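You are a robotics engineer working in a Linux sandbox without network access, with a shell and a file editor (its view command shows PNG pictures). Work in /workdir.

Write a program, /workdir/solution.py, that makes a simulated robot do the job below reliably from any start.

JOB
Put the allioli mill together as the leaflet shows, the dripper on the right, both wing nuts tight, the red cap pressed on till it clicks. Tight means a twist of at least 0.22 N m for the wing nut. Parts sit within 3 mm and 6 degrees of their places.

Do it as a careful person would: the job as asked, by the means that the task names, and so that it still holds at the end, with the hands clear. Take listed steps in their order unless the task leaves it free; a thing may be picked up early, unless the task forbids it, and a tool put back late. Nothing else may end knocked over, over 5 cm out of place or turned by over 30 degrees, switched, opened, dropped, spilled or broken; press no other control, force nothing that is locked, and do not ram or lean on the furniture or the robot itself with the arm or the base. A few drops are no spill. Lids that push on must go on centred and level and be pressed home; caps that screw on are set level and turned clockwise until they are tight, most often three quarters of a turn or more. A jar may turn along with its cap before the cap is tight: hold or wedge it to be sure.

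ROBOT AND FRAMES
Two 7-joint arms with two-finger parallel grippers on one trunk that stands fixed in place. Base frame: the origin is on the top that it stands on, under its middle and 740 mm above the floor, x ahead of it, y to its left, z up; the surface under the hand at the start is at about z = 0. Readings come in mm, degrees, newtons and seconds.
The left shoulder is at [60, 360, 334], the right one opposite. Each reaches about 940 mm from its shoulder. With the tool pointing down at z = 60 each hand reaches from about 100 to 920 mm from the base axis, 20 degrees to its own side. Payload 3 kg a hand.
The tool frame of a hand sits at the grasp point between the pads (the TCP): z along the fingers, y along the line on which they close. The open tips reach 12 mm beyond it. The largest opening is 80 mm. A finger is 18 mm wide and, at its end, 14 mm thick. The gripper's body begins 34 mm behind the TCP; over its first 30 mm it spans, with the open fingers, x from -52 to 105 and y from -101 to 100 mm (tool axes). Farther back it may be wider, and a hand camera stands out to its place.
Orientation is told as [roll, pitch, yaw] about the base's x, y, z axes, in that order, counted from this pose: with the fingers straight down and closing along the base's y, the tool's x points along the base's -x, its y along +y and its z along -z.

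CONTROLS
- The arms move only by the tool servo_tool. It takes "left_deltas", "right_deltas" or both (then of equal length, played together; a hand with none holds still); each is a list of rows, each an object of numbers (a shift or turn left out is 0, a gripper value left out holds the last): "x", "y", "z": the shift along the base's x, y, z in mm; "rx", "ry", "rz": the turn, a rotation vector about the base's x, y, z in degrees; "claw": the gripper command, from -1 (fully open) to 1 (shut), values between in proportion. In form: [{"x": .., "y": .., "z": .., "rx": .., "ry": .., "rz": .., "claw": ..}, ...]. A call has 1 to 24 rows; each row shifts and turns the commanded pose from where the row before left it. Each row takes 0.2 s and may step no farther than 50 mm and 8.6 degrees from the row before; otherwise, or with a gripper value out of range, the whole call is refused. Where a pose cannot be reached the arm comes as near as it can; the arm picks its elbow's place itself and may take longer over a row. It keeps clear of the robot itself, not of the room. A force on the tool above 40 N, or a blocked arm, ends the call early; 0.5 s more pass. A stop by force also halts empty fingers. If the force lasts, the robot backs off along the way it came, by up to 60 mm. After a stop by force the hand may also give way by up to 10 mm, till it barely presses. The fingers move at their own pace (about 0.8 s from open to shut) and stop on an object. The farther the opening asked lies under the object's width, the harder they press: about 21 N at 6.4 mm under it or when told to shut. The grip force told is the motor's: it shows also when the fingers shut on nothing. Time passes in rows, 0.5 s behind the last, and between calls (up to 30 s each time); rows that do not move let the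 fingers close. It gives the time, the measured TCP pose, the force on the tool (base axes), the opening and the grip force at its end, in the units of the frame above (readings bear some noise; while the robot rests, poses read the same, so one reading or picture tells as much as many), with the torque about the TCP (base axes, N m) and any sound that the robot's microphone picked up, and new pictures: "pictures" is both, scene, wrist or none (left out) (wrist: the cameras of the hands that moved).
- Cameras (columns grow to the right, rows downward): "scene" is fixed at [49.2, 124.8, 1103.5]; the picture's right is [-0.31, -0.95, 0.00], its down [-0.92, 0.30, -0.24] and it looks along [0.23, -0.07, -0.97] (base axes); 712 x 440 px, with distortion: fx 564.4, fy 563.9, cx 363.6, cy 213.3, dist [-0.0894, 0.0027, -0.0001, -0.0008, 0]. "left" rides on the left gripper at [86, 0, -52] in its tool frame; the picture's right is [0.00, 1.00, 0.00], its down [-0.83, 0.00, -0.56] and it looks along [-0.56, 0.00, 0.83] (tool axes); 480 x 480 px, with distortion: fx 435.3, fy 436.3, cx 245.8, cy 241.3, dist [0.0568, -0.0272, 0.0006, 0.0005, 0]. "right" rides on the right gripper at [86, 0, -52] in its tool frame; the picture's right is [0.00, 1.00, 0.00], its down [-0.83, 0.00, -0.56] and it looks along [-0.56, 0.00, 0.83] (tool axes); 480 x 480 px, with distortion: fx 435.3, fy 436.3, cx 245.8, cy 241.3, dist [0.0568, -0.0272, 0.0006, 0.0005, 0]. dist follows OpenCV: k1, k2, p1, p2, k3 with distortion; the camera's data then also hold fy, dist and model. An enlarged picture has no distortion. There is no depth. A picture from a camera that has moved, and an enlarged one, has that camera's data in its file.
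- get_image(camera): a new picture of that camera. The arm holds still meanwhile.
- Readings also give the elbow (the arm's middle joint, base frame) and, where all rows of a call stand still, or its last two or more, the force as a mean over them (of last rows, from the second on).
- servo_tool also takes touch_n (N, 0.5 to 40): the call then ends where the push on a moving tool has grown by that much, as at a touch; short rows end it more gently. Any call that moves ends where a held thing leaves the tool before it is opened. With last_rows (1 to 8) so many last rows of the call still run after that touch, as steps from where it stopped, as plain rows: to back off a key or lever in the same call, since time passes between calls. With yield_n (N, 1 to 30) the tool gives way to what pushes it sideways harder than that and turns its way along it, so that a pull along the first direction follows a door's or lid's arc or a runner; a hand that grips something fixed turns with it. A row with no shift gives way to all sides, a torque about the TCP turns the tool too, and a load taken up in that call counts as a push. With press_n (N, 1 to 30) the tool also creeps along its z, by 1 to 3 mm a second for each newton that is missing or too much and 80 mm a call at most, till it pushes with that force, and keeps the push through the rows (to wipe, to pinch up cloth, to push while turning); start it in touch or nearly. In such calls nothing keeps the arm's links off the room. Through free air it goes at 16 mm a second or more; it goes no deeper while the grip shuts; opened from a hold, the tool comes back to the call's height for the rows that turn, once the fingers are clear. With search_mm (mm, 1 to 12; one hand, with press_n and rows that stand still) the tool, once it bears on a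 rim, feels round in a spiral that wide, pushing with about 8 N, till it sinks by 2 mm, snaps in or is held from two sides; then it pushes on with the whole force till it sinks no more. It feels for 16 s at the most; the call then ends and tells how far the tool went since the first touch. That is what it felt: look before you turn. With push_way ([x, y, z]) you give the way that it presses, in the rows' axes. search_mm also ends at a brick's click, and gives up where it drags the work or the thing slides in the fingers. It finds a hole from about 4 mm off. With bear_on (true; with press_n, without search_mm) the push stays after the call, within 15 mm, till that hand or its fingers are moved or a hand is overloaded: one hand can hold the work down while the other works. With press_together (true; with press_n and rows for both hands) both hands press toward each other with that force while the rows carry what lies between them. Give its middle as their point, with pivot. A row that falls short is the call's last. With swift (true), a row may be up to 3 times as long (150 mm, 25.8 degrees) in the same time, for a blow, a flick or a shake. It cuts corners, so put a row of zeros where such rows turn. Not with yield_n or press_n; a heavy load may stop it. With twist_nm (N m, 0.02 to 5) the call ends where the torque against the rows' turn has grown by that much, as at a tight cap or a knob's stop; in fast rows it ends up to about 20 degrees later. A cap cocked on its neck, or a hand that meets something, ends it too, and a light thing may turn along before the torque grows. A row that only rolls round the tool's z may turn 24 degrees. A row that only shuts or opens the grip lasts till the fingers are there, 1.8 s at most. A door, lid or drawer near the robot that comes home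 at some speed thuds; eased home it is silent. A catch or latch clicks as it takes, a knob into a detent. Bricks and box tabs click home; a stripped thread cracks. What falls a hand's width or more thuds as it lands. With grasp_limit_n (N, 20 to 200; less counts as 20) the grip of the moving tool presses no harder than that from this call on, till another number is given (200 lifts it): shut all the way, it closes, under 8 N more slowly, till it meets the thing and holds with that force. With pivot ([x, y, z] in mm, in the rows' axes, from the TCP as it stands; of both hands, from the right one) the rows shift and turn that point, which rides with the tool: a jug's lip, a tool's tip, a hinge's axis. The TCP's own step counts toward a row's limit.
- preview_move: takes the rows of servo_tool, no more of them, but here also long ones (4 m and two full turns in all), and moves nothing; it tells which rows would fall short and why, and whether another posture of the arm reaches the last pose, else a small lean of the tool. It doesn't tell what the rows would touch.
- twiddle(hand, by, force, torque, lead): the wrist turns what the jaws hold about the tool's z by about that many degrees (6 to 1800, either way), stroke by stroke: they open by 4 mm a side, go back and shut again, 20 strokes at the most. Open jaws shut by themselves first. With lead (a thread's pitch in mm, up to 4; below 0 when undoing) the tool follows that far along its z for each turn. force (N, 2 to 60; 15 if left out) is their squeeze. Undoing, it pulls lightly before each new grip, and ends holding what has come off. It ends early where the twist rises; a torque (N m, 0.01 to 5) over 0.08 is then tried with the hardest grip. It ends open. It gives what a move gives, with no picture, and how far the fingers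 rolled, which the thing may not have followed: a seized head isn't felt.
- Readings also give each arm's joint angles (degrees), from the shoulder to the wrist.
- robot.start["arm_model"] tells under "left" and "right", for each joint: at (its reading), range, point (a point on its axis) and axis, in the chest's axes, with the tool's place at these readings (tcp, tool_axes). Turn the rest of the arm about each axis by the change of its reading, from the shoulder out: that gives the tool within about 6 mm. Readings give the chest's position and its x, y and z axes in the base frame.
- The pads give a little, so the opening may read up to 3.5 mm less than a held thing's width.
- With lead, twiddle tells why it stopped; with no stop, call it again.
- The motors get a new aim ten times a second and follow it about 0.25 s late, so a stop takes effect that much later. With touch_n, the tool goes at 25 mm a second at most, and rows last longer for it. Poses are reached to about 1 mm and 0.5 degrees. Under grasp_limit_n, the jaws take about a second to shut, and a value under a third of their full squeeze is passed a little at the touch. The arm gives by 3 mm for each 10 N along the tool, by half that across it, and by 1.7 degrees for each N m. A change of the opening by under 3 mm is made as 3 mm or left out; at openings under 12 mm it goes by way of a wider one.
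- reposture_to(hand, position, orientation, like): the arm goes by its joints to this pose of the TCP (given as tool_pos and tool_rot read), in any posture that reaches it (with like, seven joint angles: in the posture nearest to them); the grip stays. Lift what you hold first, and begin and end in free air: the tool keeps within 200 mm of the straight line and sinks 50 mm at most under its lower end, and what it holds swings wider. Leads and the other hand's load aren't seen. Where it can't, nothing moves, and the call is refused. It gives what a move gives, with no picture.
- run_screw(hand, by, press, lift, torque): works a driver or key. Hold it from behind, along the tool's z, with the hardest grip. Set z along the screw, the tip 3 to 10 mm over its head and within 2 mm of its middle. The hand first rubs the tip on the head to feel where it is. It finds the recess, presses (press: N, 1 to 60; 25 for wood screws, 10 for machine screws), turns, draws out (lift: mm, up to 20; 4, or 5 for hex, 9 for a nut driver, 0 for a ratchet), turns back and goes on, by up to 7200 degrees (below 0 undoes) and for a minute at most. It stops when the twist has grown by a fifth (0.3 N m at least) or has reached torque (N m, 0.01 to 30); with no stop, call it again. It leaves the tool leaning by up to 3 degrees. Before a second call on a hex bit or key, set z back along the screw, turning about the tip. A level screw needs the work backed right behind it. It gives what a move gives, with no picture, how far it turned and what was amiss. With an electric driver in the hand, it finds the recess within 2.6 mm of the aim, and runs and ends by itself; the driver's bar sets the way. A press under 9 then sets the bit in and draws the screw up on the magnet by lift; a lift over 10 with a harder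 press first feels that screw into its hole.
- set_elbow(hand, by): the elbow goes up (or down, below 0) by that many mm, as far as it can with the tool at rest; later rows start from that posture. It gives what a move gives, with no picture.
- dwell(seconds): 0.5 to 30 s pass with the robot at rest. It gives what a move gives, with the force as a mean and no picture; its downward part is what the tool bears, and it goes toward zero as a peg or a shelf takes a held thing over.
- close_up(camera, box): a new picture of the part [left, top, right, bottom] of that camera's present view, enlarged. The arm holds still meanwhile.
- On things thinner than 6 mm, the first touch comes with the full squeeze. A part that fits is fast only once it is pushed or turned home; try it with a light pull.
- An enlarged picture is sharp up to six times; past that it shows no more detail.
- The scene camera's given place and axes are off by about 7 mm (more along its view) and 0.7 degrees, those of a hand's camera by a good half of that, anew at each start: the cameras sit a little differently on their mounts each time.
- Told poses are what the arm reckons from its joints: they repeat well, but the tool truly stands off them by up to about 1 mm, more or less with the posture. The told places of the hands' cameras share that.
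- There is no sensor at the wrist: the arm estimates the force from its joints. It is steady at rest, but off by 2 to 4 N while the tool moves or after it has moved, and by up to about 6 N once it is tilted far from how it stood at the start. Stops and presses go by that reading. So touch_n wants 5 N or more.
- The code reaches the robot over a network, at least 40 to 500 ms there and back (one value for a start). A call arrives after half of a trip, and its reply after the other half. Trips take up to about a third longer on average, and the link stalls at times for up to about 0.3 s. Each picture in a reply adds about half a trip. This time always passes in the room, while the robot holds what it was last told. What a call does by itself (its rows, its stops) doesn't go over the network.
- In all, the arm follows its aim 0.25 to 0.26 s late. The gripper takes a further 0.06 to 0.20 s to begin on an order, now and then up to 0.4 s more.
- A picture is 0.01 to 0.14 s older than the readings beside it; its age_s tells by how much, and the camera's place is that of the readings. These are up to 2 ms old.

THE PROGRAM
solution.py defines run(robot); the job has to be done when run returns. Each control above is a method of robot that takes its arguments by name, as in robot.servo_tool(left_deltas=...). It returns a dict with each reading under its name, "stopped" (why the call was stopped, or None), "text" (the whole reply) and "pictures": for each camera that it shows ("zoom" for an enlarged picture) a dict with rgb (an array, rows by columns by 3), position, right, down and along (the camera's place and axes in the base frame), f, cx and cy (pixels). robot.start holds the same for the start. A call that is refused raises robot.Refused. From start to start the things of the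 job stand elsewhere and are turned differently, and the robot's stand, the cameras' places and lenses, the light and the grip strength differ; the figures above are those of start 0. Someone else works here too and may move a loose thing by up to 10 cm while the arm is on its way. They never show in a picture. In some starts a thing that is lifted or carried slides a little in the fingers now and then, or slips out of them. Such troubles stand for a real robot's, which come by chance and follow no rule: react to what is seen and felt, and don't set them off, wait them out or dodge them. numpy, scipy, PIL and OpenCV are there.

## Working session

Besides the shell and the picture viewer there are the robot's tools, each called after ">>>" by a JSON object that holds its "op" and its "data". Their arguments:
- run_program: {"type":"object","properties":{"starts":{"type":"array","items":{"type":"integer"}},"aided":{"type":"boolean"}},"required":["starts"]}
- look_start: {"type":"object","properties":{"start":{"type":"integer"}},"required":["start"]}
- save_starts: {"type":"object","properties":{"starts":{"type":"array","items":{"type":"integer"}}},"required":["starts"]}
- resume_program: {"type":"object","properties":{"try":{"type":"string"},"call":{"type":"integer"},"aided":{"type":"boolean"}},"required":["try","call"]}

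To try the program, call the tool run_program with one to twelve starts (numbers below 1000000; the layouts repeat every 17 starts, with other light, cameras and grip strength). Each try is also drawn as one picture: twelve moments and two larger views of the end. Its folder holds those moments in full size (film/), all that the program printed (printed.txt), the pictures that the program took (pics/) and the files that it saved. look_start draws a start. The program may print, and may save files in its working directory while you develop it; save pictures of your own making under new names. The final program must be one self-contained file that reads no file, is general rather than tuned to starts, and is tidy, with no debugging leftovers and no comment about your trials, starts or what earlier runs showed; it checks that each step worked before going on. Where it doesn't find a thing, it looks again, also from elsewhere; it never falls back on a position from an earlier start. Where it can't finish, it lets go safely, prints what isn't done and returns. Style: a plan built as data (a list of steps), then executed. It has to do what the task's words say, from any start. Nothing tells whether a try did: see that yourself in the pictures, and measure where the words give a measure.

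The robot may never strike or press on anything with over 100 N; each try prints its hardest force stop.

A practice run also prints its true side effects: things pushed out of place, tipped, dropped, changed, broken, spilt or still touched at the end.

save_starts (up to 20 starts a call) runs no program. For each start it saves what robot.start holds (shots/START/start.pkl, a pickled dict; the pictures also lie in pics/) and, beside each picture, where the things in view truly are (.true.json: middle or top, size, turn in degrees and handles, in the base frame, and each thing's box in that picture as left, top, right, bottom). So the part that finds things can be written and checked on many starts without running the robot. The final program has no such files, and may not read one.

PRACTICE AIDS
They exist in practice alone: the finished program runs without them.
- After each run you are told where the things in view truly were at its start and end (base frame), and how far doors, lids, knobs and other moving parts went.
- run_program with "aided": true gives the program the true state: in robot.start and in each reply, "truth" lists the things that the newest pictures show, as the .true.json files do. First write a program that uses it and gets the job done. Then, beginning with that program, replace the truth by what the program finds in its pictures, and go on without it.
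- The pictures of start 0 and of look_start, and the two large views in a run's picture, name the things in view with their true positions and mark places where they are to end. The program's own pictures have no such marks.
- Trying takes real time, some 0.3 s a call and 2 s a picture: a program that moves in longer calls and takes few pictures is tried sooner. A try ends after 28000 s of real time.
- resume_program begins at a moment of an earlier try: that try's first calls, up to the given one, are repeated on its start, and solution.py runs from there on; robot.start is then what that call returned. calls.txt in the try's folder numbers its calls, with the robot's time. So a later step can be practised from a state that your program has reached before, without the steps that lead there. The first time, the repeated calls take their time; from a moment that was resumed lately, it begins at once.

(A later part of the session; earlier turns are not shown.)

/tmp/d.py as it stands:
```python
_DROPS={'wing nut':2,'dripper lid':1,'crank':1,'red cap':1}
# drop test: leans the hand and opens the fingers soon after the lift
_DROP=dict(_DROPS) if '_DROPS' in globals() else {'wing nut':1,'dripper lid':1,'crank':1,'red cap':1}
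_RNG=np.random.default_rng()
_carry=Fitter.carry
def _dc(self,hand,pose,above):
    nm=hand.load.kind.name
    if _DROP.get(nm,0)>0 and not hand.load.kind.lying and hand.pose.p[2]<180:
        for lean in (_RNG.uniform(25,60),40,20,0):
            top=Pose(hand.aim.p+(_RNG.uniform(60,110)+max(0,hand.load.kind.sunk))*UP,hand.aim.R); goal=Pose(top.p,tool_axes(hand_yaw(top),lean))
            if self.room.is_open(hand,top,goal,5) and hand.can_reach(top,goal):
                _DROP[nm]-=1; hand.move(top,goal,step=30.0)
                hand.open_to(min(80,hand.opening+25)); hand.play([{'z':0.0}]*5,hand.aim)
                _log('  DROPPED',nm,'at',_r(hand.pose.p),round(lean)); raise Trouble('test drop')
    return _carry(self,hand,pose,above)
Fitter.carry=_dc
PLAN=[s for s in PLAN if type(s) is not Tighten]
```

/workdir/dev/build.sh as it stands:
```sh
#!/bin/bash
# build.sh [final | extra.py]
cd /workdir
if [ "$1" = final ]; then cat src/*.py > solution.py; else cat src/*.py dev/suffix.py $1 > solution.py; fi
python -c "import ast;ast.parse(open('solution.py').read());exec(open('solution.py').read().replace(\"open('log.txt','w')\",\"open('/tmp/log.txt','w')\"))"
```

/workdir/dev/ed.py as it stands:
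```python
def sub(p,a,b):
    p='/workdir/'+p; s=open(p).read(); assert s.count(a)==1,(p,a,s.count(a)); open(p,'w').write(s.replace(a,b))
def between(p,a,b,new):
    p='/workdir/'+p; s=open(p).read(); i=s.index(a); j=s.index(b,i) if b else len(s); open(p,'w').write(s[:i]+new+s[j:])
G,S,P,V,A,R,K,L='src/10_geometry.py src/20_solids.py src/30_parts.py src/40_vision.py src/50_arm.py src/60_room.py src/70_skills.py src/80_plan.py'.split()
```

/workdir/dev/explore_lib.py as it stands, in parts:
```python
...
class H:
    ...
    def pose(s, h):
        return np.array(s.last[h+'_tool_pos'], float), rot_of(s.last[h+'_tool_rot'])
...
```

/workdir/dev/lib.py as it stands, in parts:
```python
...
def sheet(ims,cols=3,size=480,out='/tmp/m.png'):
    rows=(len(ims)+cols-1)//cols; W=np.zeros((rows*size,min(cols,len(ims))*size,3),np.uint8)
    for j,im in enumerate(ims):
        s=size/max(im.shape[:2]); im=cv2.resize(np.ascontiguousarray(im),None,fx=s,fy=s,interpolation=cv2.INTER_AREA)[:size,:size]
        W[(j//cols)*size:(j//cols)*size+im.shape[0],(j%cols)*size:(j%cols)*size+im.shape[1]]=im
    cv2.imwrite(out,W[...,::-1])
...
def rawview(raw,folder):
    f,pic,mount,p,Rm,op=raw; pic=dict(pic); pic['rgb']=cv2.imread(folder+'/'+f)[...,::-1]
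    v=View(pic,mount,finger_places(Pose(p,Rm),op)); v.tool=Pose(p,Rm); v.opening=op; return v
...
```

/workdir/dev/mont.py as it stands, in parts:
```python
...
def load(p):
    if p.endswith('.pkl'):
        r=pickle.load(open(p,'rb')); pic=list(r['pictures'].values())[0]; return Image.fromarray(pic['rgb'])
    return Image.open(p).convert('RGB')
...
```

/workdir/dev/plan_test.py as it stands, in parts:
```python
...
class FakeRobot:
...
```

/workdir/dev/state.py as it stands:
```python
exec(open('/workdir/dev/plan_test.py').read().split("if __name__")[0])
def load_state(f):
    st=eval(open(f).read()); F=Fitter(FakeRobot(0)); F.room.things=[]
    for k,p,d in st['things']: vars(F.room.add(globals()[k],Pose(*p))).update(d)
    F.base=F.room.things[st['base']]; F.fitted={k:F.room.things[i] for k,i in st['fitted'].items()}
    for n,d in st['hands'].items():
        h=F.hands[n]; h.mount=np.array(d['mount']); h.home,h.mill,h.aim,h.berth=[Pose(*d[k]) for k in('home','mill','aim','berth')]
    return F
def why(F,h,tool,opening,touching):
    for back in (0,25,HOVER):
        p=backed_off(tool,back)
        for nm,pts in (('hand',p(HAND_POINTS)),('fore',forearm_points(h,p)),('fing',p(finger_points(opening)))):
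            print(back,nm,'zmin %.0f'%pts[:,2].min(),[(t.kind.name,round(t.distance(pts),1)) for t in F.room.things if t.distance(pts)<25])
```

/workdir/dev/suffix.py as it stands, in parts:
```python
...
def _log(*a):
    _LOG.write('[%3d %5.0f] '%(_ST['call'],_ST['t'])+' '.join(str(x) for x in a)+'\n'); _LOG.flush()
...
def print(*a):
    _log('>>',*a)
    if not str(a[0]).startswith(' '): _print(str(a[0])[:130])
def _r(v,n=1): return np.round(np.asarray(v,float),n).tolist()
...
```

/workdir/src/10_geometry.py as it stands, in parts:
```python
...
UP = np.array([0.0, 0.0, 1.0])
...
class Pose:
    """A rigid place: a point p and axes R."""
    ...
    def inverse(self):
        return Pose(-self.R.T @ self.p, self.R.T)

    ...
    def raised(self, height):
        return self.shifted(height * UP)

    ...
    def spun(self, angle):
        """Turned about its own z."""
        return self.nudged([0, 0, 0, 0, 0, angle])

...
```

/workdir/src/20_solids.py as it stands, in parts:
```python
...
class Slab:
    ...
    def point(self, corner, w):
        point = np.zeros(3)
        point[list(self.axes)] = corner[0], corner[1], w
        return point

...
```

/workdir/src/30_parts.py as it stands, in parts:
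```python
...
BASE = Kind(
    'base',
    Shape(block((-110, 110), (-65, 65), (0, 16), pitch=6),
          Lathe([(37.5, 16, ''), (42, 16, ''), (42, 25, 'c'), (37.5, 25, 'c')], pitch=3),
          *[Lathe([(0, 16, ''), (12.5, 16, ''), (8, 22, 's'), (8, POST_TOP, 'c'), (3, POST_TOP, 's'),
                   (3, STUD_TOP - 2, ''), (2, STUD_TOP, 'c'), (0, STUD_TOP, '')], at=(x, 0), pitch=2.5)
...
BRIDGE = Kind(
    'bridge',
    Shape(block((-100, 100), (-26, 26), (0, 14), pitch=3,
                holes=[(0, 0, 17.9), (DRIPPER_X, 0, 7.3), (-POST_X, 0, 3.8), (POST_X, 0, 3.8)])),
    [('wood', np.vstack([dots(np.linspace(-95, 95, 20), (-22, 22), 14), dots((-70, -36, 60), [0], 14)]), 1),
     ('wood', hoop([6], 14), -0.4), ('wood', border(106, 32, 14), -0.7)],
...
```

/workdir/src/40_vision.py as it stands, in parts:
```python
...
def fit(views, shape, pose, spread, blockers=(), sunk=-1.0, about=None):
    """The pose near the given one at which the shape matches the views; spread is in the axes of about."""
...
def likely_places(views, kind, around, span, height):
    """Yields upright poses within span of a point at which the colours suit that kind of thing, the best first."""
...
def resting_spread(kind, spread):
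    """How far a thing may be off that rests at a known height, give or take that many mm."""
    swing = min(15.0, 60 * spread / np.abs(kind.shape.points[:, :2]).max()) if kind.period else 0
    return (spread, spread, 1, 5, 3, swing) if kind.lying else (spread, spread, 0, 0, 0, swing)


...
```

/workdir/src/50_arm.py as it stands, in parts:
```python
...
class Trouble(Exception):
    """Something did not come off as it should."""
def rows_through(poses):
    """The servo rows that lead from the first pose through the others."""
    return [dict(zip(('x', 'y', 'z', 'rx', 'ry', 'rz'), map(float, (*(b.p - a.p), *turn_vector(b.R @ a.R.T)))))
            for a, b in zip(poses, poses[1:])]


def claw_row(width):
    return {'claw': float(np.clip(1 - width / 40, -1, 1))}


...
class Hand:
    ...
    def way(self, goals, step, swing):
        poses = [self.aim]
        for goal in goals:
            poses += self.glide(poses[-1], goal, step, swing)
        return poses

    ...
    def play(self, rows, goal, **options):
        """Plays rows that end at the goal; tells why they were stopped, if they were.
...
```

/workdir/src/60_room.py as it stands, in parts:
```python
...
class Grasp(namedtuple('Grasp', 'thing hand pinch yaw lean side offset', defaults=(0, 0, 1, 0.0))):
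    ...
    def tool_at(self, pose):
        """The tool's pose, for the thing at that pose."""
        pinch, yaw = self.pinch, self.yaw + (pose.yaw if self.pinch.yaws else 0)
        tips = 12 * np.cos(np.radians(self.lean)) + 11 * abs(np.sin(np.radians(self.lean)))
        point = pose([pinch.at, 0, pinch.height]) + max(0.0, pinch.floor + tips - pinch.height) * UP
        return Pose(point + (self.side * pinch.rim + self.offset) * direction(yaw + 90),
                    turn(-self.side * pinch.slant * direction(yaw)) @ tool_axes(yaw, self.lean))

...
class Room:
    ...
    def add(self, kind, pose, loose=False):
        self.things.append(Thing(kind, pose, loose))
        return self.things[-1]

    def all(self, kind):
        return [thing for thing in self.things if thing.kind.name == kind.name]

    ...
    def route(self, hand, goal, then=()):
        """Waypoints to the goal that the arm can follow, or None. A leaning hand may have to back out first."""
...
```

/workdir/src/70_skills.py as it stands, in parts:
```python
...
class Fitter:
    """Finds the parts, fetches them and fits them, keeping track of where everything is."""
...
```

```bash
cd /workdir; python - <<'E'
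exec(open('dev/ed.py').read())
sub(R,'''        point = pose([pinch.at, 0, pinch.height]) + max(0.0, pinch.floor + tips - pinch.height) * UP
''','''        point = pose([pinch.at, 0, pinch.height])
        point[2] = max(point[2], max(pose.p[2], 0.0) + pinch.floor + tips)
''')
E
cat > dev/drops2.py <<'E'
# drop test: opens the fingers somewhere on the way
_DROP=dict(_DROPS); _RNG=np.random.default_rng(); _carry=Fitter.carry
def _dc(self,hand,pose,above):
    nm=hand.load.kind.name
    if _DROP.get(nm,0)>0 and not hand.load.kind.lying and hand.pose.p[2]<200:
        tool=pose@hand.grip.inverse(); route=self.room.route(hand,tool.raised(above),then=[tool])
        if route:
            poses=hand.way(route,30.0,8.0); k=min(len(poses)-2,int(_RNG.integers(*_ROWS))); _DROP[nm]-=1
            rows=rows_through(poses[:k+2]); rows[-2].update(claw_row(min(80,hand.opening+14)))
            hand.play(rows+[{'z':0.0}]*5,poses[k+1])
            _log('  DROPPED',nm,'at',_r(hand.pose.p),k,len(poses)); raise Trouble('test drop')
    return _carry(self,hand,pose,above)
Fitter.carry=_dc
PLAN=[s for s in PLAN if type(s) is not Tighten][:globals().get('_LAST',99)]
E
echo "_DROPS={'mortar':1,'splash ring':1,'bridge':1,'beater':1,'dripper':1}; _ROWS=(5,13); _LAST=7" > /tmp/d.py; cat dev/drops2.py >> /tmp/d.py; dev/build.sh /tmp/d.py; cat dev/rec.sh
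```

```text
#!/bin/bash
# rec.sh RUN: the story from the first drop on
cd /workdir; sed -n '/DROPPED\|left the tool; the commanded pose is now the measured one$/,$p' runs/$1*/log.txt | grep -E ">>|DROPPED|identify|approach|STOP heard" | grep -v -E "short|CHECK" | sed -e 's/np.float64//g; s/, /,/g; s/  */ /g; s/wing nut/nut/g; s/.pinch.,/p/; s/.yaw.,/y/; s/.lean.,/l/; s/.open.,//' | cut -c1-${W:-170} | head -${2:-60}
```

>>> {"op": "run_program", "data": {"starts": [205,207,208,210,213,215], "aided": true}}

```text
start 205: the program ran to its end; ended at 655 s after 559 calls; force stops 0; side effects: none; picture: runs/039_start205/film.png
truly, at the start (base frame, mm): small yellow mortar middle [189.0, 196.0, 31.0], turned -85.0 degrees; splash ring middle [424.0, 368.0, 13.0], turned -77.0 degrees; mill bridge middle [375.0, 192.0, 21.0], turned -56.0 degrees; amber oil dripper middle [452.0, -174.0, 47.0], turned -118.0 degrees; dripper lid middle [320.0, -280.0, 12.0], turned -88.0 degrees; beater middle [413.0, -249.0, 97.0], turned -118.0 degrees; green crank middle [335.0, -400.0, 20.0], turned -98.0 degrees; wing nut middle [237.0, -196.0, 11.0], turned -94.0 degrees; wing nut middle [185.0, -104.0, 11.0], turned -44.0 degrees; red hub cap middle [225.0, -324.0, 9.0], turned -76.0 degrees; allioli mill leaflet middle [625.0, 46.0, 133.0], turned -90.0 degrees; beater holder middle [431.0, -214.0, 49.0], turned -118.0 degrees; bridge rest middle [375.0, 192.0, 7.0], turned -56.0 degrees
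truly, at the end (base frame, mm): small yellow mortar middle [300.0, 0.0, 49.0], turned 79.0 degrees; splash ring middle [392.0, 259.0, 30.0], turned -91.0 degrees; mill bridge middle [375.0, 192.0, 21.0], turned -56.0 degrees; amber oil dripper middle [452.0, -174.0, 47.0], turned -118.0 degrees; dripper lid middle [320.0, -280.0, 12.0], turned -88.0 degrees; beater middle [413.0, -249.0, 97.0], turned -118.0 degrees; green crank middle [335.0, -400.0, 20.0], turned -98.0 degrees; wing nut middle [237.0, -196.0, 11.0], turned -94.0 degrees; wing nut middle [185.0, -104.0, 11.0], turned -44.0 degrees; red hub cap middle [225.0, -324.0, 9.0], turned -76.0 degrees
mortar: test drop
splash ring: test drop
splash ring: the splash ring was not found
splash ring: the splash ring was not found
splash ring: the splash ring was not found
splash ring: the splash ring was not found
splash ring: the splash ring was not found
splash ring: the splash ring was not found
splash ring: the splash ring was not found
splash ring: the splash ring was not found
splash ring: the splash ring was not found
gave up at the step "splash ring"
Not done: splash ring, bridge, left wing nut, right wing nut, beater, dripper

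start 207: the program ran to its end; ended at 557 s after 341 calls; force stops 0; side effects: none; picture: runs/039_start207/film.png
truly, at the start (base frame, mm): small yellow mortar middle [227.0, 226.0, 31.0], turned -80.0 degrees; splash ring middle [223.0, 378.0, 13.0], turned -79.0 degrees; mill bridge middle [438.0, 266.0, 21.0], turned -87.0 degrees; amber oil dripper middle [474.0, -254.0, 47.0], turned -101.0 degrees; dripper lid middle [308.0, -289.0, 12.0], turned -97.0 degrees; beater middle [459.0, -338.0, 97.0], turned -101.0 degrees; green crank middle [359.0, -401.0, 20.0], turned -93.0 degrees; wing nut middle [210.0, -148.0, 11.0], turned -139.0 degrees; wing nut middle [451.0, -100.0, 11.0], turned -48.0 degrees; red hub cap middle [292.0, -187.0, 9.0], turned -71.0 degrees; allioli mill leaflet middle [602.0, 84.0, 133.0], turned -89.0 degrees; beater holder middle [466.0, -298.0, 49.0], turned -101.0 degrees; bridge rest middle [438.0, 266.0, 7.0], turned -87.0 degrees
truly, at the end (base frame, mm): small yellow mortar middle [300.0, 0.0, 49.0], turned -98.0 degrees; splash ring middle [300.0, -1.0, 86.0], turned -128.0 degrees; mill bridge middle [300.0, 1.0, 113.0], turned -90.0 degrees; amber oil dripper middle [301.0, -34.0, 129.0], turned -105.0 degrees; dripper lid middle [308.0, -289.0, 12.0], turned -97.0 degrees; beater middle [300.0, 0.0, 119.0], turned 0.0 degrees; green crank middle [359.0, -401.0, 20.0], turned -93.0 degrees; wing nut middle [300.0, -85.0, 137.0], turned -150.0 degrees; wing nut middle [300.0, 85.0, 137.0], turned -90.0 degrees; red hub cap middle [292.0, -187.0, 9.0], turned -71.0 degrees
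mortar: test drop
splash ring: test drop
bridge: test drop
beater: test drop
dripper: test drop
The mill is put together.

start 208: the program ran to its end; ended at 497 s after 326 calls; force stops 0; side effects: none; picture: runs/039_start208/film.png
truly, at the start (base frame, mm): small yellow mortar middle [269.0, 182.0, 31.0], turned -86.0 degrees; splash ring middle [331.0, 390.0, 13.0], turned -57.0 degrees; mill bridge middle [468.0, 299.0, 21.0], turned -87.0 degrees; amber oil dripper middle [430.0, -215.0, 47.0], turned -88.0 degrees; dripper lid middle [326.0, -267.0, 12.0], turned -105.0 degrees; beater middle [433.0, -300.0, 97.0], turned -88.0 degrees; green crank middle [328.0, -372.0, 20.0], turned -143.0 degrees; wing nut middle [146.0, -89.0, 11.0], turned -108.0 degrees; wing nut middle [242.0, -211.0, 11.0], turned -37.0 degrees; red hub cap middle [176.0, -325.0, 9.0], turned -98.0 degrees; beater holder middle [431.0, -260.0, 49.0], turned -88.0 degrees; allioli mill leaflet middle [610.0, -56.0, 133.0], turned -92.0 degrees; bridge rest middle [468.0, 299.0, 7.0], turned -87.0 degrees
truly, at the end (base frame, mm): small yellow mortar middle [300.0, 0.0, 49.0], turned -123.0 degrees; splash ring middle [300.0, -1.0, 86.0], turned -107.0 degrees; mill bridge middle [469.0, 256.0, 19.0], turned -53.0 degrees; amber oil dripper middle [430.0, -215.0, 47.0], turned -88.0 degrees; dripper lid middle [326.0, -267.0, 12.0], turned -105.0 degrees; beater middle [433.0, -300.0, 97.0], turned -88.0 degrees; green crank middle [328.0, -372.0, 20.0], turned -143.0 degrees; wing nut middle [146.0, -89.0, 11.0], turned -108.0 degrees; wing nut middle [242.0, -211.0, 11.0], turned -37.0 degrees; red hub cap middle [176.0, -325.0, 9.0], turned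 -98.0 degrees
mortar: test drop
mortar: the left hand was stopped: stopped in row 6 (left hand): the held thing left the tool; the commanded pose is now the measu
splash ring: test drop
bridge: test drop
bridge: the bridge is not where it was
bridge: the bridge is not where it was
bridge: the bridge is not where it was
bridge: the bridge is not where it was
bridge: the bridge is not where it was
bridge: the bridge is not where it was
bridge: the bridge is not where it was
bridge: the bridge is not where it was
bridge: the bridge is not where it was
gave up at the step "bridge"
Not done: bridge, left wing nut, right wing nut, beater, dripper

start 210: the program ran to its end; ended at 632 s after 404 calls; force stops 0; side effects: none; picture: runs/039_start210/film.png
truly, at the start (base frame, mm): small yellow mortar middle [298.0, 211.0, 31.0], turned -81.0 degrees; splash ring middle [326.0, 369.0, 13.0], turned -85.0 degrees; mill bridge middle [464.0, 301.0, 21.0], turned -81.0 degrees; amber oil dripper middle [421.0, -166.0, 47.0], turned -98.0 degrees; dripper lid middle [328.0, -272.0, 12.0], turned -105.0 degrees; beater middle [409.0, -250.0, 97.0], turned -98.0 degrees; green crank middle [323.0, -365.0, 20.0], turned -96.0 degrees; wing nut middle [188.0, -139.0, 11.0], turned -131.0 degrees; wing nut middle [298.0, -178.0, 11.0], turned -91.0 degrees; red hub cap middle [138.0, -268.0, 9.0], turned -93.0 degrees; beater holder middle [415.0, -211.0, 49.0], turned -98.0 degrees; allioli mill leaflet middle [593.0, -43.0, 133.0], turned -86.0 degrees; bridge rest middle [464.0, 301.0, 7.0], turned -81.0 degrees
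truly, at the end (base frame, mm): small yellow mortar middle [300.0, 0.0, 49.0], turned -85.0 degrees; splash ring middle [301.0, -1.0, 86.0], turned -146.0 degrees; mill bridge middle [300.0, 1.0, 113.0], turned -90.0 degrees; amber oil dripper middle [300.0, -34.0, 129.0], turned -92.0 degrees; dripper lid middle [328.0, -272.0, 12.0], turned -105.0 degrees; beater middle [300.0, 1.0, 119.0], turned 135.0 degrees; green crank middle [323.0, -365.0, 20.0], turned -96.0 degrees; wing nut middle [300.0, 85.0, 137.0], turned -167.0 degrees; wing nut middle [300.0, -85.0, 137.0], turned -15.0 degrees; red hub cap middle [138.0, -268.0, 9.0], turned -93.0 degrees
mortar: test drop
splash ring: test drop
bridge: test drop
beater: test drop
dripper: test drop
The mill is put together.

start 213: the program ran to its end; ended at 480 s after 319 calls; force stops 0; side effects: none; picture: runs/039_start213/film.png
truly, at the start (base frame, mm): small yellow mortar middle [312.0, 212.0, 31.0], turned -85.0 degrees; splash ring middle [354.0, 362.0, 13.0], turned -112.0 degrees; mill bridge middle [515.0, 275.0, 21.0], turned -57.0 degrees; amber oil dripper middle [402.0, -227.0, 47.0], turned -88.0 degrees; dripper lid middle [314.0, -263.0, 12.0], turned -92.0 degrees; beater middle [405.0, -311.0, 97.0], turned -88.0 degrees; green crank middle [315.0, -346.0, 20.0], turned -138.0 degrees; wing nut middle [189.0, -125.0, 11.0], turned -78.0 degrees; wing nut middle [237.0, -180.0, 11.0], turned -76.0 degrees; red hub cap middle [242.0, -340.0, 9.0], turned -80.0 degrees; allioli mill leaflet middle [585.0, -91.0, 133.0], turned -82.0 degrees; beater holder middle [404.0, -271.0, 49.0], turned -88.0 degrees; bridge rest middle [515.0, 275.0, 7.0], turned -57.0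 degrees
truly, at the end (base frame, mm): small yellow mortar middle [300.0, 0.0, 49.0], turned -100.0 degrees; splash ring middle [299.0, 0.0, 86.0], turned -102.0 degrees; mill bridge middle [300.0, 0.0, 113.0], turned 90.0 degrees; amber oil dripper middle [402.0, -227.0, 47.0], turned -88.0 degrees; dripper lid middle [314.0, -263.0, 12.0], turned -92.0 degrees; beater middle [441.0, -73.0, 21.0], turned 154.0 degrees; green crank middle [315.0, -346.0, 20.0], turned -138.0 degrees; wing nut middle [300.0, -85.0, 137.0], turned -166.0 degrees; wing nut middle [300.0, 85.0, 137.0], turned 36.0 degrees; red hub cap middle [242.0, -340.0, 9.0], turned -80.0 degrees
mortar: test drop
splash ring: test drop
bridge: test drop
beater: test drop
beater: the beater is out of reach
beater: the beater is out of reach
beater: the beater is out of reach
beater: the beater is out of reach
beater: the beater is out of reach
beater: the beater is out of reach
beater: the beater is out of reach
beater: the beater is out of reach
beater: the beater is out of reach
gave up at the step "beater"
Not done: beater, dripper

start 215: the program ran to its end; ended at 286 s after 220 calls; force stops 0; side effects: none; picture: runs/039_start215/film.png
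truly, at the start (base frame, mm): small yellow mortar middle [298.0, 315.0, 31.0], turned -102.0 degrees; splash ring middle [211.0, 457.0, 13.0], turned -76.0 degrees; mill bridge middle [423.0, 352.0, 21.0], turned -84.0 degrees; amber oil dripper middle [411.0, -117.0, 47.0], turned -61.0 degrees; dripper lid middle [324.0, -187.0, 12.0], turned -104.0 degrees; beater middle [453.0, -192.0, 97.0], turned -61.0 degrees; green crank middle [185.0, -200.0, 20.0], turned -98.0 degrees; wing nut middle [140.0, 35.0, 11.0], turned -122.0 degrees; wing nut middle [254.0, -82.0, 11.0], turned -70.0 degrees; red hub cap middle [265.0, -167.0, 9.0], turned -121.0 degrees; beater holder middle [433.0, -157.0, 49.0], turned -61.0 degrees; bridge rest middle [423.0, 352.0, 7.0], turned -84.0 degrees; allioli mill leaflet middle [599.0, 171.0, 133.0], turned -84.0 degrees
truly, at the end (base frame, mm): small yellow mortar middle [300.0, 101.0, 49.0], turned -92.0 degrees; splash ring middle [300.0, 100.0, 86.0], turned 164.0 degrees; mill bridge middle [385.0, 303.0, 16.0], turned -84.0 degrees; amber oil dripper middle [411.0, -117.0, 47.0], turned -61.0 degrees; dripper lid middle [324.0, -187.0, 12.0], turned -104.0 degrees; beater middle [453.0, -192.0, 97.0], turned -61.0 degrees; green crank middle [185.0, -200.0, 20.0], turned -98.0 degrees; wing nut middle [140.0, 35.0, 11.0], turned -122.0 degrees; wing nut middle [254.0, -82.0, 11.0], turned -70.0 degrees; red hub cap middle [265.0, -167.0, 9.0], turned -121.0 degrees
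mortar: test drop
splash ring: test drop
bridge: test drop
bridge: the bridge is not where it was
bridge: the bridge is not where it was
bridge: the bridge is not where it was
bridge: the bridge is not where it was
bridge: the bridge is not where it was
bridge: the bridge is not where it was
bridge: the bridge is not where it was
bridge: the bridge is not where it was
bridge: the bridge is not where it was
gave up at the step "bridge"
Not done: bridge, left wing nut, right wing nut, beater, dripper
```

```bash
cd /workdir; for s in 205 208 215 213; do echo == $s; dev/rec.sh 039_start$s 200 | awk '!seen[substr($0,12)]++' | grep -v "^.*>> \(mortar\|splash ring\|bridge\|left nut\|right nut\)$" | head -22; done
```

```text
== 205
[ 51 74] DROPPED mortar at [319.9,49.2,206.3] 11 19
[ 51 74] >> mortar: test drop
[ 55 78] identify i010 mortar (None,[193.5,32.8,0.0],0,0,0.67) 0s true [([191.0,33.0,31.0],0.0,3.0,0)]
[ 56 78] identify i011 mortar (None,[194.3,33.2,0.0],0,0,0.83) 0s true [([191.0,33.0,31.0],0.0,3.0,0)]
[ 60 88] approach ('mortar','left',None,p0,y-180,l-10,26.5,'room 19.2 strain 0.00') 2.3s
[ 64 90] approach ('mortar','left',None,p0,y-165,l-10,26.5,'room 21.5 strain 0.00') 0.8s
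[ 91 122] approach ('splash ring','left',None,p0,y-45,l0,24.2,'room 25.0 strain 0.00') 1.3s
[ 99 133] DROPPED splash ring at [340.1,206.5,195.4] 11 24
[ 99 133] >> splash ring: test drop
[103 137] identify i025 splash ring (None,[394.0,260.9,0.0],0,0,0.61) 0s true [([392.0,259.0,30.0],-13.0,-91.0,26)]
[104 137] identify i026 splash ring [] 0s true [([392.0,259.0,30.0],-13.0,-91.0,26)]
[107 140] identify i028 splash ring (None,[394.0,262.0,0.0],0,0,0.66) 0s true [([392.0,259.0,30.0],-13.0,-91.0,26)]
[108 140] identify i029 splash ring [] 0s true [([392.0,259.0,30.0],-13.0,-91.0,26)]
[109 140] identify i030 splash ring [] 0s true [([392.0,259.0,30.0],-13.0,-91.0,26)]
[112 144] identify i032 splash ring (None,[393.4,259.0,0.0],0,0,0.62) 0s true [([392.0,259.0,30.0],-13.0,-91.0,26)]
[113 144] identify i033 splash ring [] 0s true [([392.0,259.0,30.0],-13.0,-91.0,26)]
[116 147] identify i038 splash ring [] 0s true [([392.0,259.0,30.0],-13.0,-91.0,26)]
[119 150] identify i043 splash ring [] 0s true [([392.0,259.0,30.0],-13.0,-91.0,26)]
[122 154] identify i044 splash ring (None,[397.8,257.8,0.0],0,0,0.59) 0s true [([392.0,259.0,30.0],-13.0,-91.0,26)]
[123 154] identify i045 splash ring [] 0s true [([392.0,259.0,30.0],-13.0,-91.0,26)]
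[127 158] identify i046 splash ring (None,[395.5,255.3,0.0],0,0,0.62) 0s true [([392.0,259.0,30.0],-13.0,-91.0,26)]
[128 158] identify i047 splash ring [] 0s true [([392.0,259.0,30.0],-13.0,-91.0,26)]
== 208
[ 48 82] DROPPED mortar at [324.7,129.4,225.4] 8 20
[ 48 82] >> mortar: test drop
[ 52 88] identify i009 mortar (None,[401.2,182.7,0.0],0,0,0.84) 0s true [([402.0,185.0,31.0],0.0,-77.0,0)]
[ 53 88] identify i010 mortar (None,[401.8,183.0,0.0],0,0,0.85) 0s true [([402.0,185.0,31.0],0.0,-77.0,0)]
[ 56 94] approach ('mortar','left',None,p0,y-15,l0,26.5,'room 20.2 strain 0.00') 1.3s
[ 66 106] >> mortar: the left hand was stopped: stopped in row 6 (left hand): the held thing left the tool; the commanded pose is now the measured one
[ 70 110] identify i014 mortar (None,[424.0,260.8,0.0],0,0,0.92) 0s true [([425.0,263.0,31.0],0.0,-77.0,0)]
[ 71 110] identify i015 mortar (None,[424.6,260.9,0.0],0,0,0.79) 0s true [([425.0,263.0,31.0],0.0,-77.0,0)]
[ 74 116] approach ('mortar','left',None,p0,y-45,l0,26.5,'room 24.6 strain 0.00') 1.5s
[ 96 146] identify i025 bridge (None,[491.4,312.0,14.0],-62,0,0.94) 1s true [([491.0,314.0,21.0],14.0,-61.0,0)]
[ 97 146] identify i026 bridge (None,[491.6,312.3,14.0],-62,0,0.99) 1s true [([491.0,314.0,21.0],14.0,-61.0,0)]
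[100 153] approach ('splash ring','left',None,p0,y-30,l15,24.2,'room 25.0 strain 0.00') 1.6s
[108 166] DROPPED splash ring at [348.9,255.4,177.6] 11 24
[108 166] >> splash ring: test drop
[112 171] identify i029 splash ring (None,[305.1,246.8,0.0],0,0,0.83) 0s true [([305.0,248.0,13.0],0.0,-78.0,0)]
[113 171] identify i030 splash ring (None,[305.3,247.2,0.0],0,0,0.93) 0s true [([305.0,248.0,13.0],0.0,-78.0,0)]
[116 177] approach ('splash ring','left',None,p0,y-60,l15,24.2,'room 25.0 strain 0.00') 1.3s
[138 208] approach ('bridge','left',None,p0,y-62,l0,70,'room 25.0 strain 0.00') 1.6s
[147 222] DROPPED bridge at [428.0,227.7,180.9] 9 21
[147 222] >> bridge: test drop
[151 228] identify i041 bridge (None,[468.1,254.3,14.0],-52,0,0.79) 1s true [([469.0,256.0,19.0],0.0,-53.0,173)]
[152 228] identify i042 bridge (None,[470.5,255.0,0.0],-52,0,0.55) 1s true [([469.0,256.0,19.0],0.0,-53.0,173)]
== 215
[ 54 72] DROPPED mortar at [340.0,218.2,204.7] 12 22
[ 54 72] >> mortar: test drop
[ 58 76] identify i013 mortar (None,[286.8,251.5,0.0],0,0,0.91) 0s true [([287.0,253.0,31.0],0.0,-120.0,0)]
[ 59 76] identify i014 mortar (None,[286.9,251.9,0.0],0,0,0.87) 0s true [([287.0,253.0,31.0],0.0,-120.0,0)]
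[ 62 82] approach ('mortar','left',None,p0,y-120,l-20,26.5,'room 16.8 strain 0.00') 1.8s
[ 86 110] approach ('splash ring','left',None,p0,y0,l42,24.2,'room 13.0 strain 0.00') 1.4s
[ 94 119] DROPPED splash ring at [237.6,419.5,180.2] 8 24
[ 94 119] >> splash ring: test drop
[ 98 123] identify i027 splash ring (None,[213.2,419.3,0.0],0,0,0.94) 0s true [([212.0,421.0,13.0],0.0,-89.0,0)]
[ 99 123] identify i028 splash ring (None,[213.3,419.8,0.0],0,0,0.79) 0s true [([212.0,421.0,13.0],0.0,-89.0,0)]
[102 128] approach ('splash ring','left',None,p0,y15,l42,24.2,'room 13.0 strain 0.16') 1.2s
[126 156] approach ('bridge','left',None,p6,y-84,l0,70,'room 25.0 strain 0.00') 1.2s
[137 168] DROPPED bridge at [380.6,351.8,181.2] 8 18
[137 168] >> bridge: test drop
[141 174] identify i039 bridge (None,[383.9,301.8,14.0],-84,0,0.78) 1s true [([385.0,303.0,16.0],0.0,-84.0,22)]
[142 174] identify i040 bridge (None,[384.3,301.6,14.0],-84,0,0.67) 1s true [([385.0,303.0,16.0],0.0,-84.0,22)]
[145 181] approach ('bridge','left',None,p2,y-84,l0,70,'room 25.0 strain 0.00') 1.5s
[146 181] identify i042 bridge [] 1s true [([385.0,303.0,16.0],0.0,-84.0,22)]
[146 181] >> bridge: the bridge is not where it was
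[149 186] identify i043 bridge (None,[383.9,302.1,14.0],-84,0,0.77) 1s true [([385.0,303.0,16.0],0.0,-84.0,22)]
[150 186] identify i044 bridge (None,[384.4,302.1,14.0],-84,0,0.68) 2s true [([385.0,303.0,16.0],0.0,-84.0,22)]
[153 192] approach ('bridge','left',None,p0,y-84,l15,70,'room 25.0 strain 0.00') 1.2s
== 213
[ 49 75] DROPPED mortar at [359.3,223.9,199.0] 5 21
[ 49 75] >> mortar: test drop
[ 53 80] identify i009 mortar (None,[307.8,213.7,0.0],0,0,0.93) 0s true [([307.0,215.0,31.0],0.0,-86.0,0)]
[ 54 80] identify i010 mortar (None,[308.1,214.2,0.0],0,0,0.89) 0s true [([307.0,215.0,31.0],0.0,-86.0,0)]
[ 57 86] approach ('mortar','left',None,p0,y-75,l0,26.5,'room 24.6 strain 0.00') 1.3s
[ 84 120] approach ('splash ring','left',None,p0,y-60,l0,24.2,'room 25.0 strain 0.00') 1.3s
[ 93 133] DROPPED splash ring at [382.4,293.9,195.5] 9 24
[ 93 133] >> splash ring: test drop
[ 97 137] identify i021 splash ring (None,[343.5,300.7,0.0],0,0,0.93) 0s true [([342.0,302.0,13.0],0.0,-117.0,0)]
[ 98 137] identify i022 splash ring (None,[343.9,301.1,0.0],0,0,0.99) 0s true [([342.0,302.0,13.0],0.0,-117.0,0)]
[101 144] approach ('splash ring','left',None,p0,y-105,l0,24.2,'room 25.0 strain 0.00') 1.4s
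[127 177] approach ('bridge','left',None,p0,y-57,l0,70,'room 25.0 strain 0.00') 1.4s
[135 187] DROPPED bridge at [510.0,285.4,180.4] 5 20
[135 187] >> bridge: test drop
[139 192] identify i032 bridge (None,[516.3,273.6,14.0],-54,0,0.85) 1s true [([515.0,275.0,21.0],14.0,-54.0,0)]
[140 192] identify i033 bridge (None,[516.8,273.8,14.0],126,0,0.94) 1s true [([515.0,275.0,21.0],14.0,-54.0,0)]
[144 205] approach ('bridge','left',None,p0,y-234,l0,70,'room 25.0 strain 1.92') 2.7s
[176 255] approach ('nut','left',None,p0,y-75,l0,(31.0),'room 21.6 strain 0.36') 2.7s
[197 287] approach ('nut','right',None,p0,y29,l0,(31.0),'room 16.8 strain 0.00') 1.6s
[222 321] approach ('nut','right',None,p3,y45,l15,(47.4),'room 11.3 strain 0.56') 3.2s
[241 353] approach ('nut','right',None,p0,y35,l0,(31.0),'room 10.4 strain 0.00') 1.4s
[245 359] approach ('nut','right',None,p0,y-218,l15,(31.0),'room 17.1 strain 0.00') 1.7s
```

```bash
cd /workdir; cat > dev/idlib.py <<'E'
exec(open('/workdir/dev/state.py').read())
def load_id(run,n):
    f='/workdir/runs/%s/i%03d.pkl'%(run,n); d=pickle.load(open(f,'rb')); v=rawview(d['view'],'/workdir/runs/'+run); v.table=d['table']
    F=Fitter(FakeRobot(0)); F.room.things=[]
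    for k,p in d['things']: F.room.add(globals()[k],Pose(*p),bool(globals()[k].pinches))
    F.base=F.room.all(BASE)[0]; th=F.room.add(globals()[d['part']],Pose(),True); th.lost=True; th.seat=d['seat'] and Pose(*d['seat'])
    return F,th,v,d['truth']
E
cat > /tmp/t.py <<'E'
exec(open('/workdir/dev/idlib.py').read())
ims=[]
for run,n in (('039_start205',26),('039_start208',42),('039_start215',40),('039_start215',42),('039_start213',33)):
    F,th,v,tr=load_id(run,n); ims.append(v.rgb.astype(np.uint8)[::-1,::-1])
f=sorted(glob.glob('/workdir/runs/039_start213/i*.jpg'))[-2:]; print(f); ims.append(cv2.imread(f[0])[...,::-1])
sheet(ims,3,440)
F,th,v,tr=load_id('039_start213',33)
for p in islice(likely_places([v],BRIDGE,v.camera.p,330,14),3):
    for a in (0,180):
        m=fit([v],BRIDGE.shape,p.spun(a),resting_spread(BRIDGE,4)); m2=fit([v],BRIDGE.shape,m.pose.spun(180),resting_spread(BRIDGE,1)); print(p.p,round(p.yaw),m.pose.p.round(1),round(m.pose.yaw,1),round(m.support,2),round(m2.support,2))
E
python /tmp/t.py
```

```text
['/workdir/runs/039_start213/i133.jpg', '/workdir/runs/039_start213/i134.jpg']
[446.94987813 375.51635256  14.        ] 120 [448.1 370.2  14. ] 125.2 0.32 0.33
[446.94987813 375.51635256  14.        ] 120 [448.1 370.2  14. ] -54.8 0.32 0.33
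[554.94987813 168.51635256  14.        ] 76 [555.1 159.1  14. ] 74.7 0.17 0.11
[554.94987813 168.51635256  14.        ] 76 [550.9 171.9  14. ] -100.2 0.21 0.2
[356.94987813 276.51635256  14.        ] 92 [357.2 276.5  14. ] 91.8 0.01 0.01
[356.94987813 276.51635256  14.        ] 92 [357.2 276.5  14. ] -88.2 0.01 0.01
```

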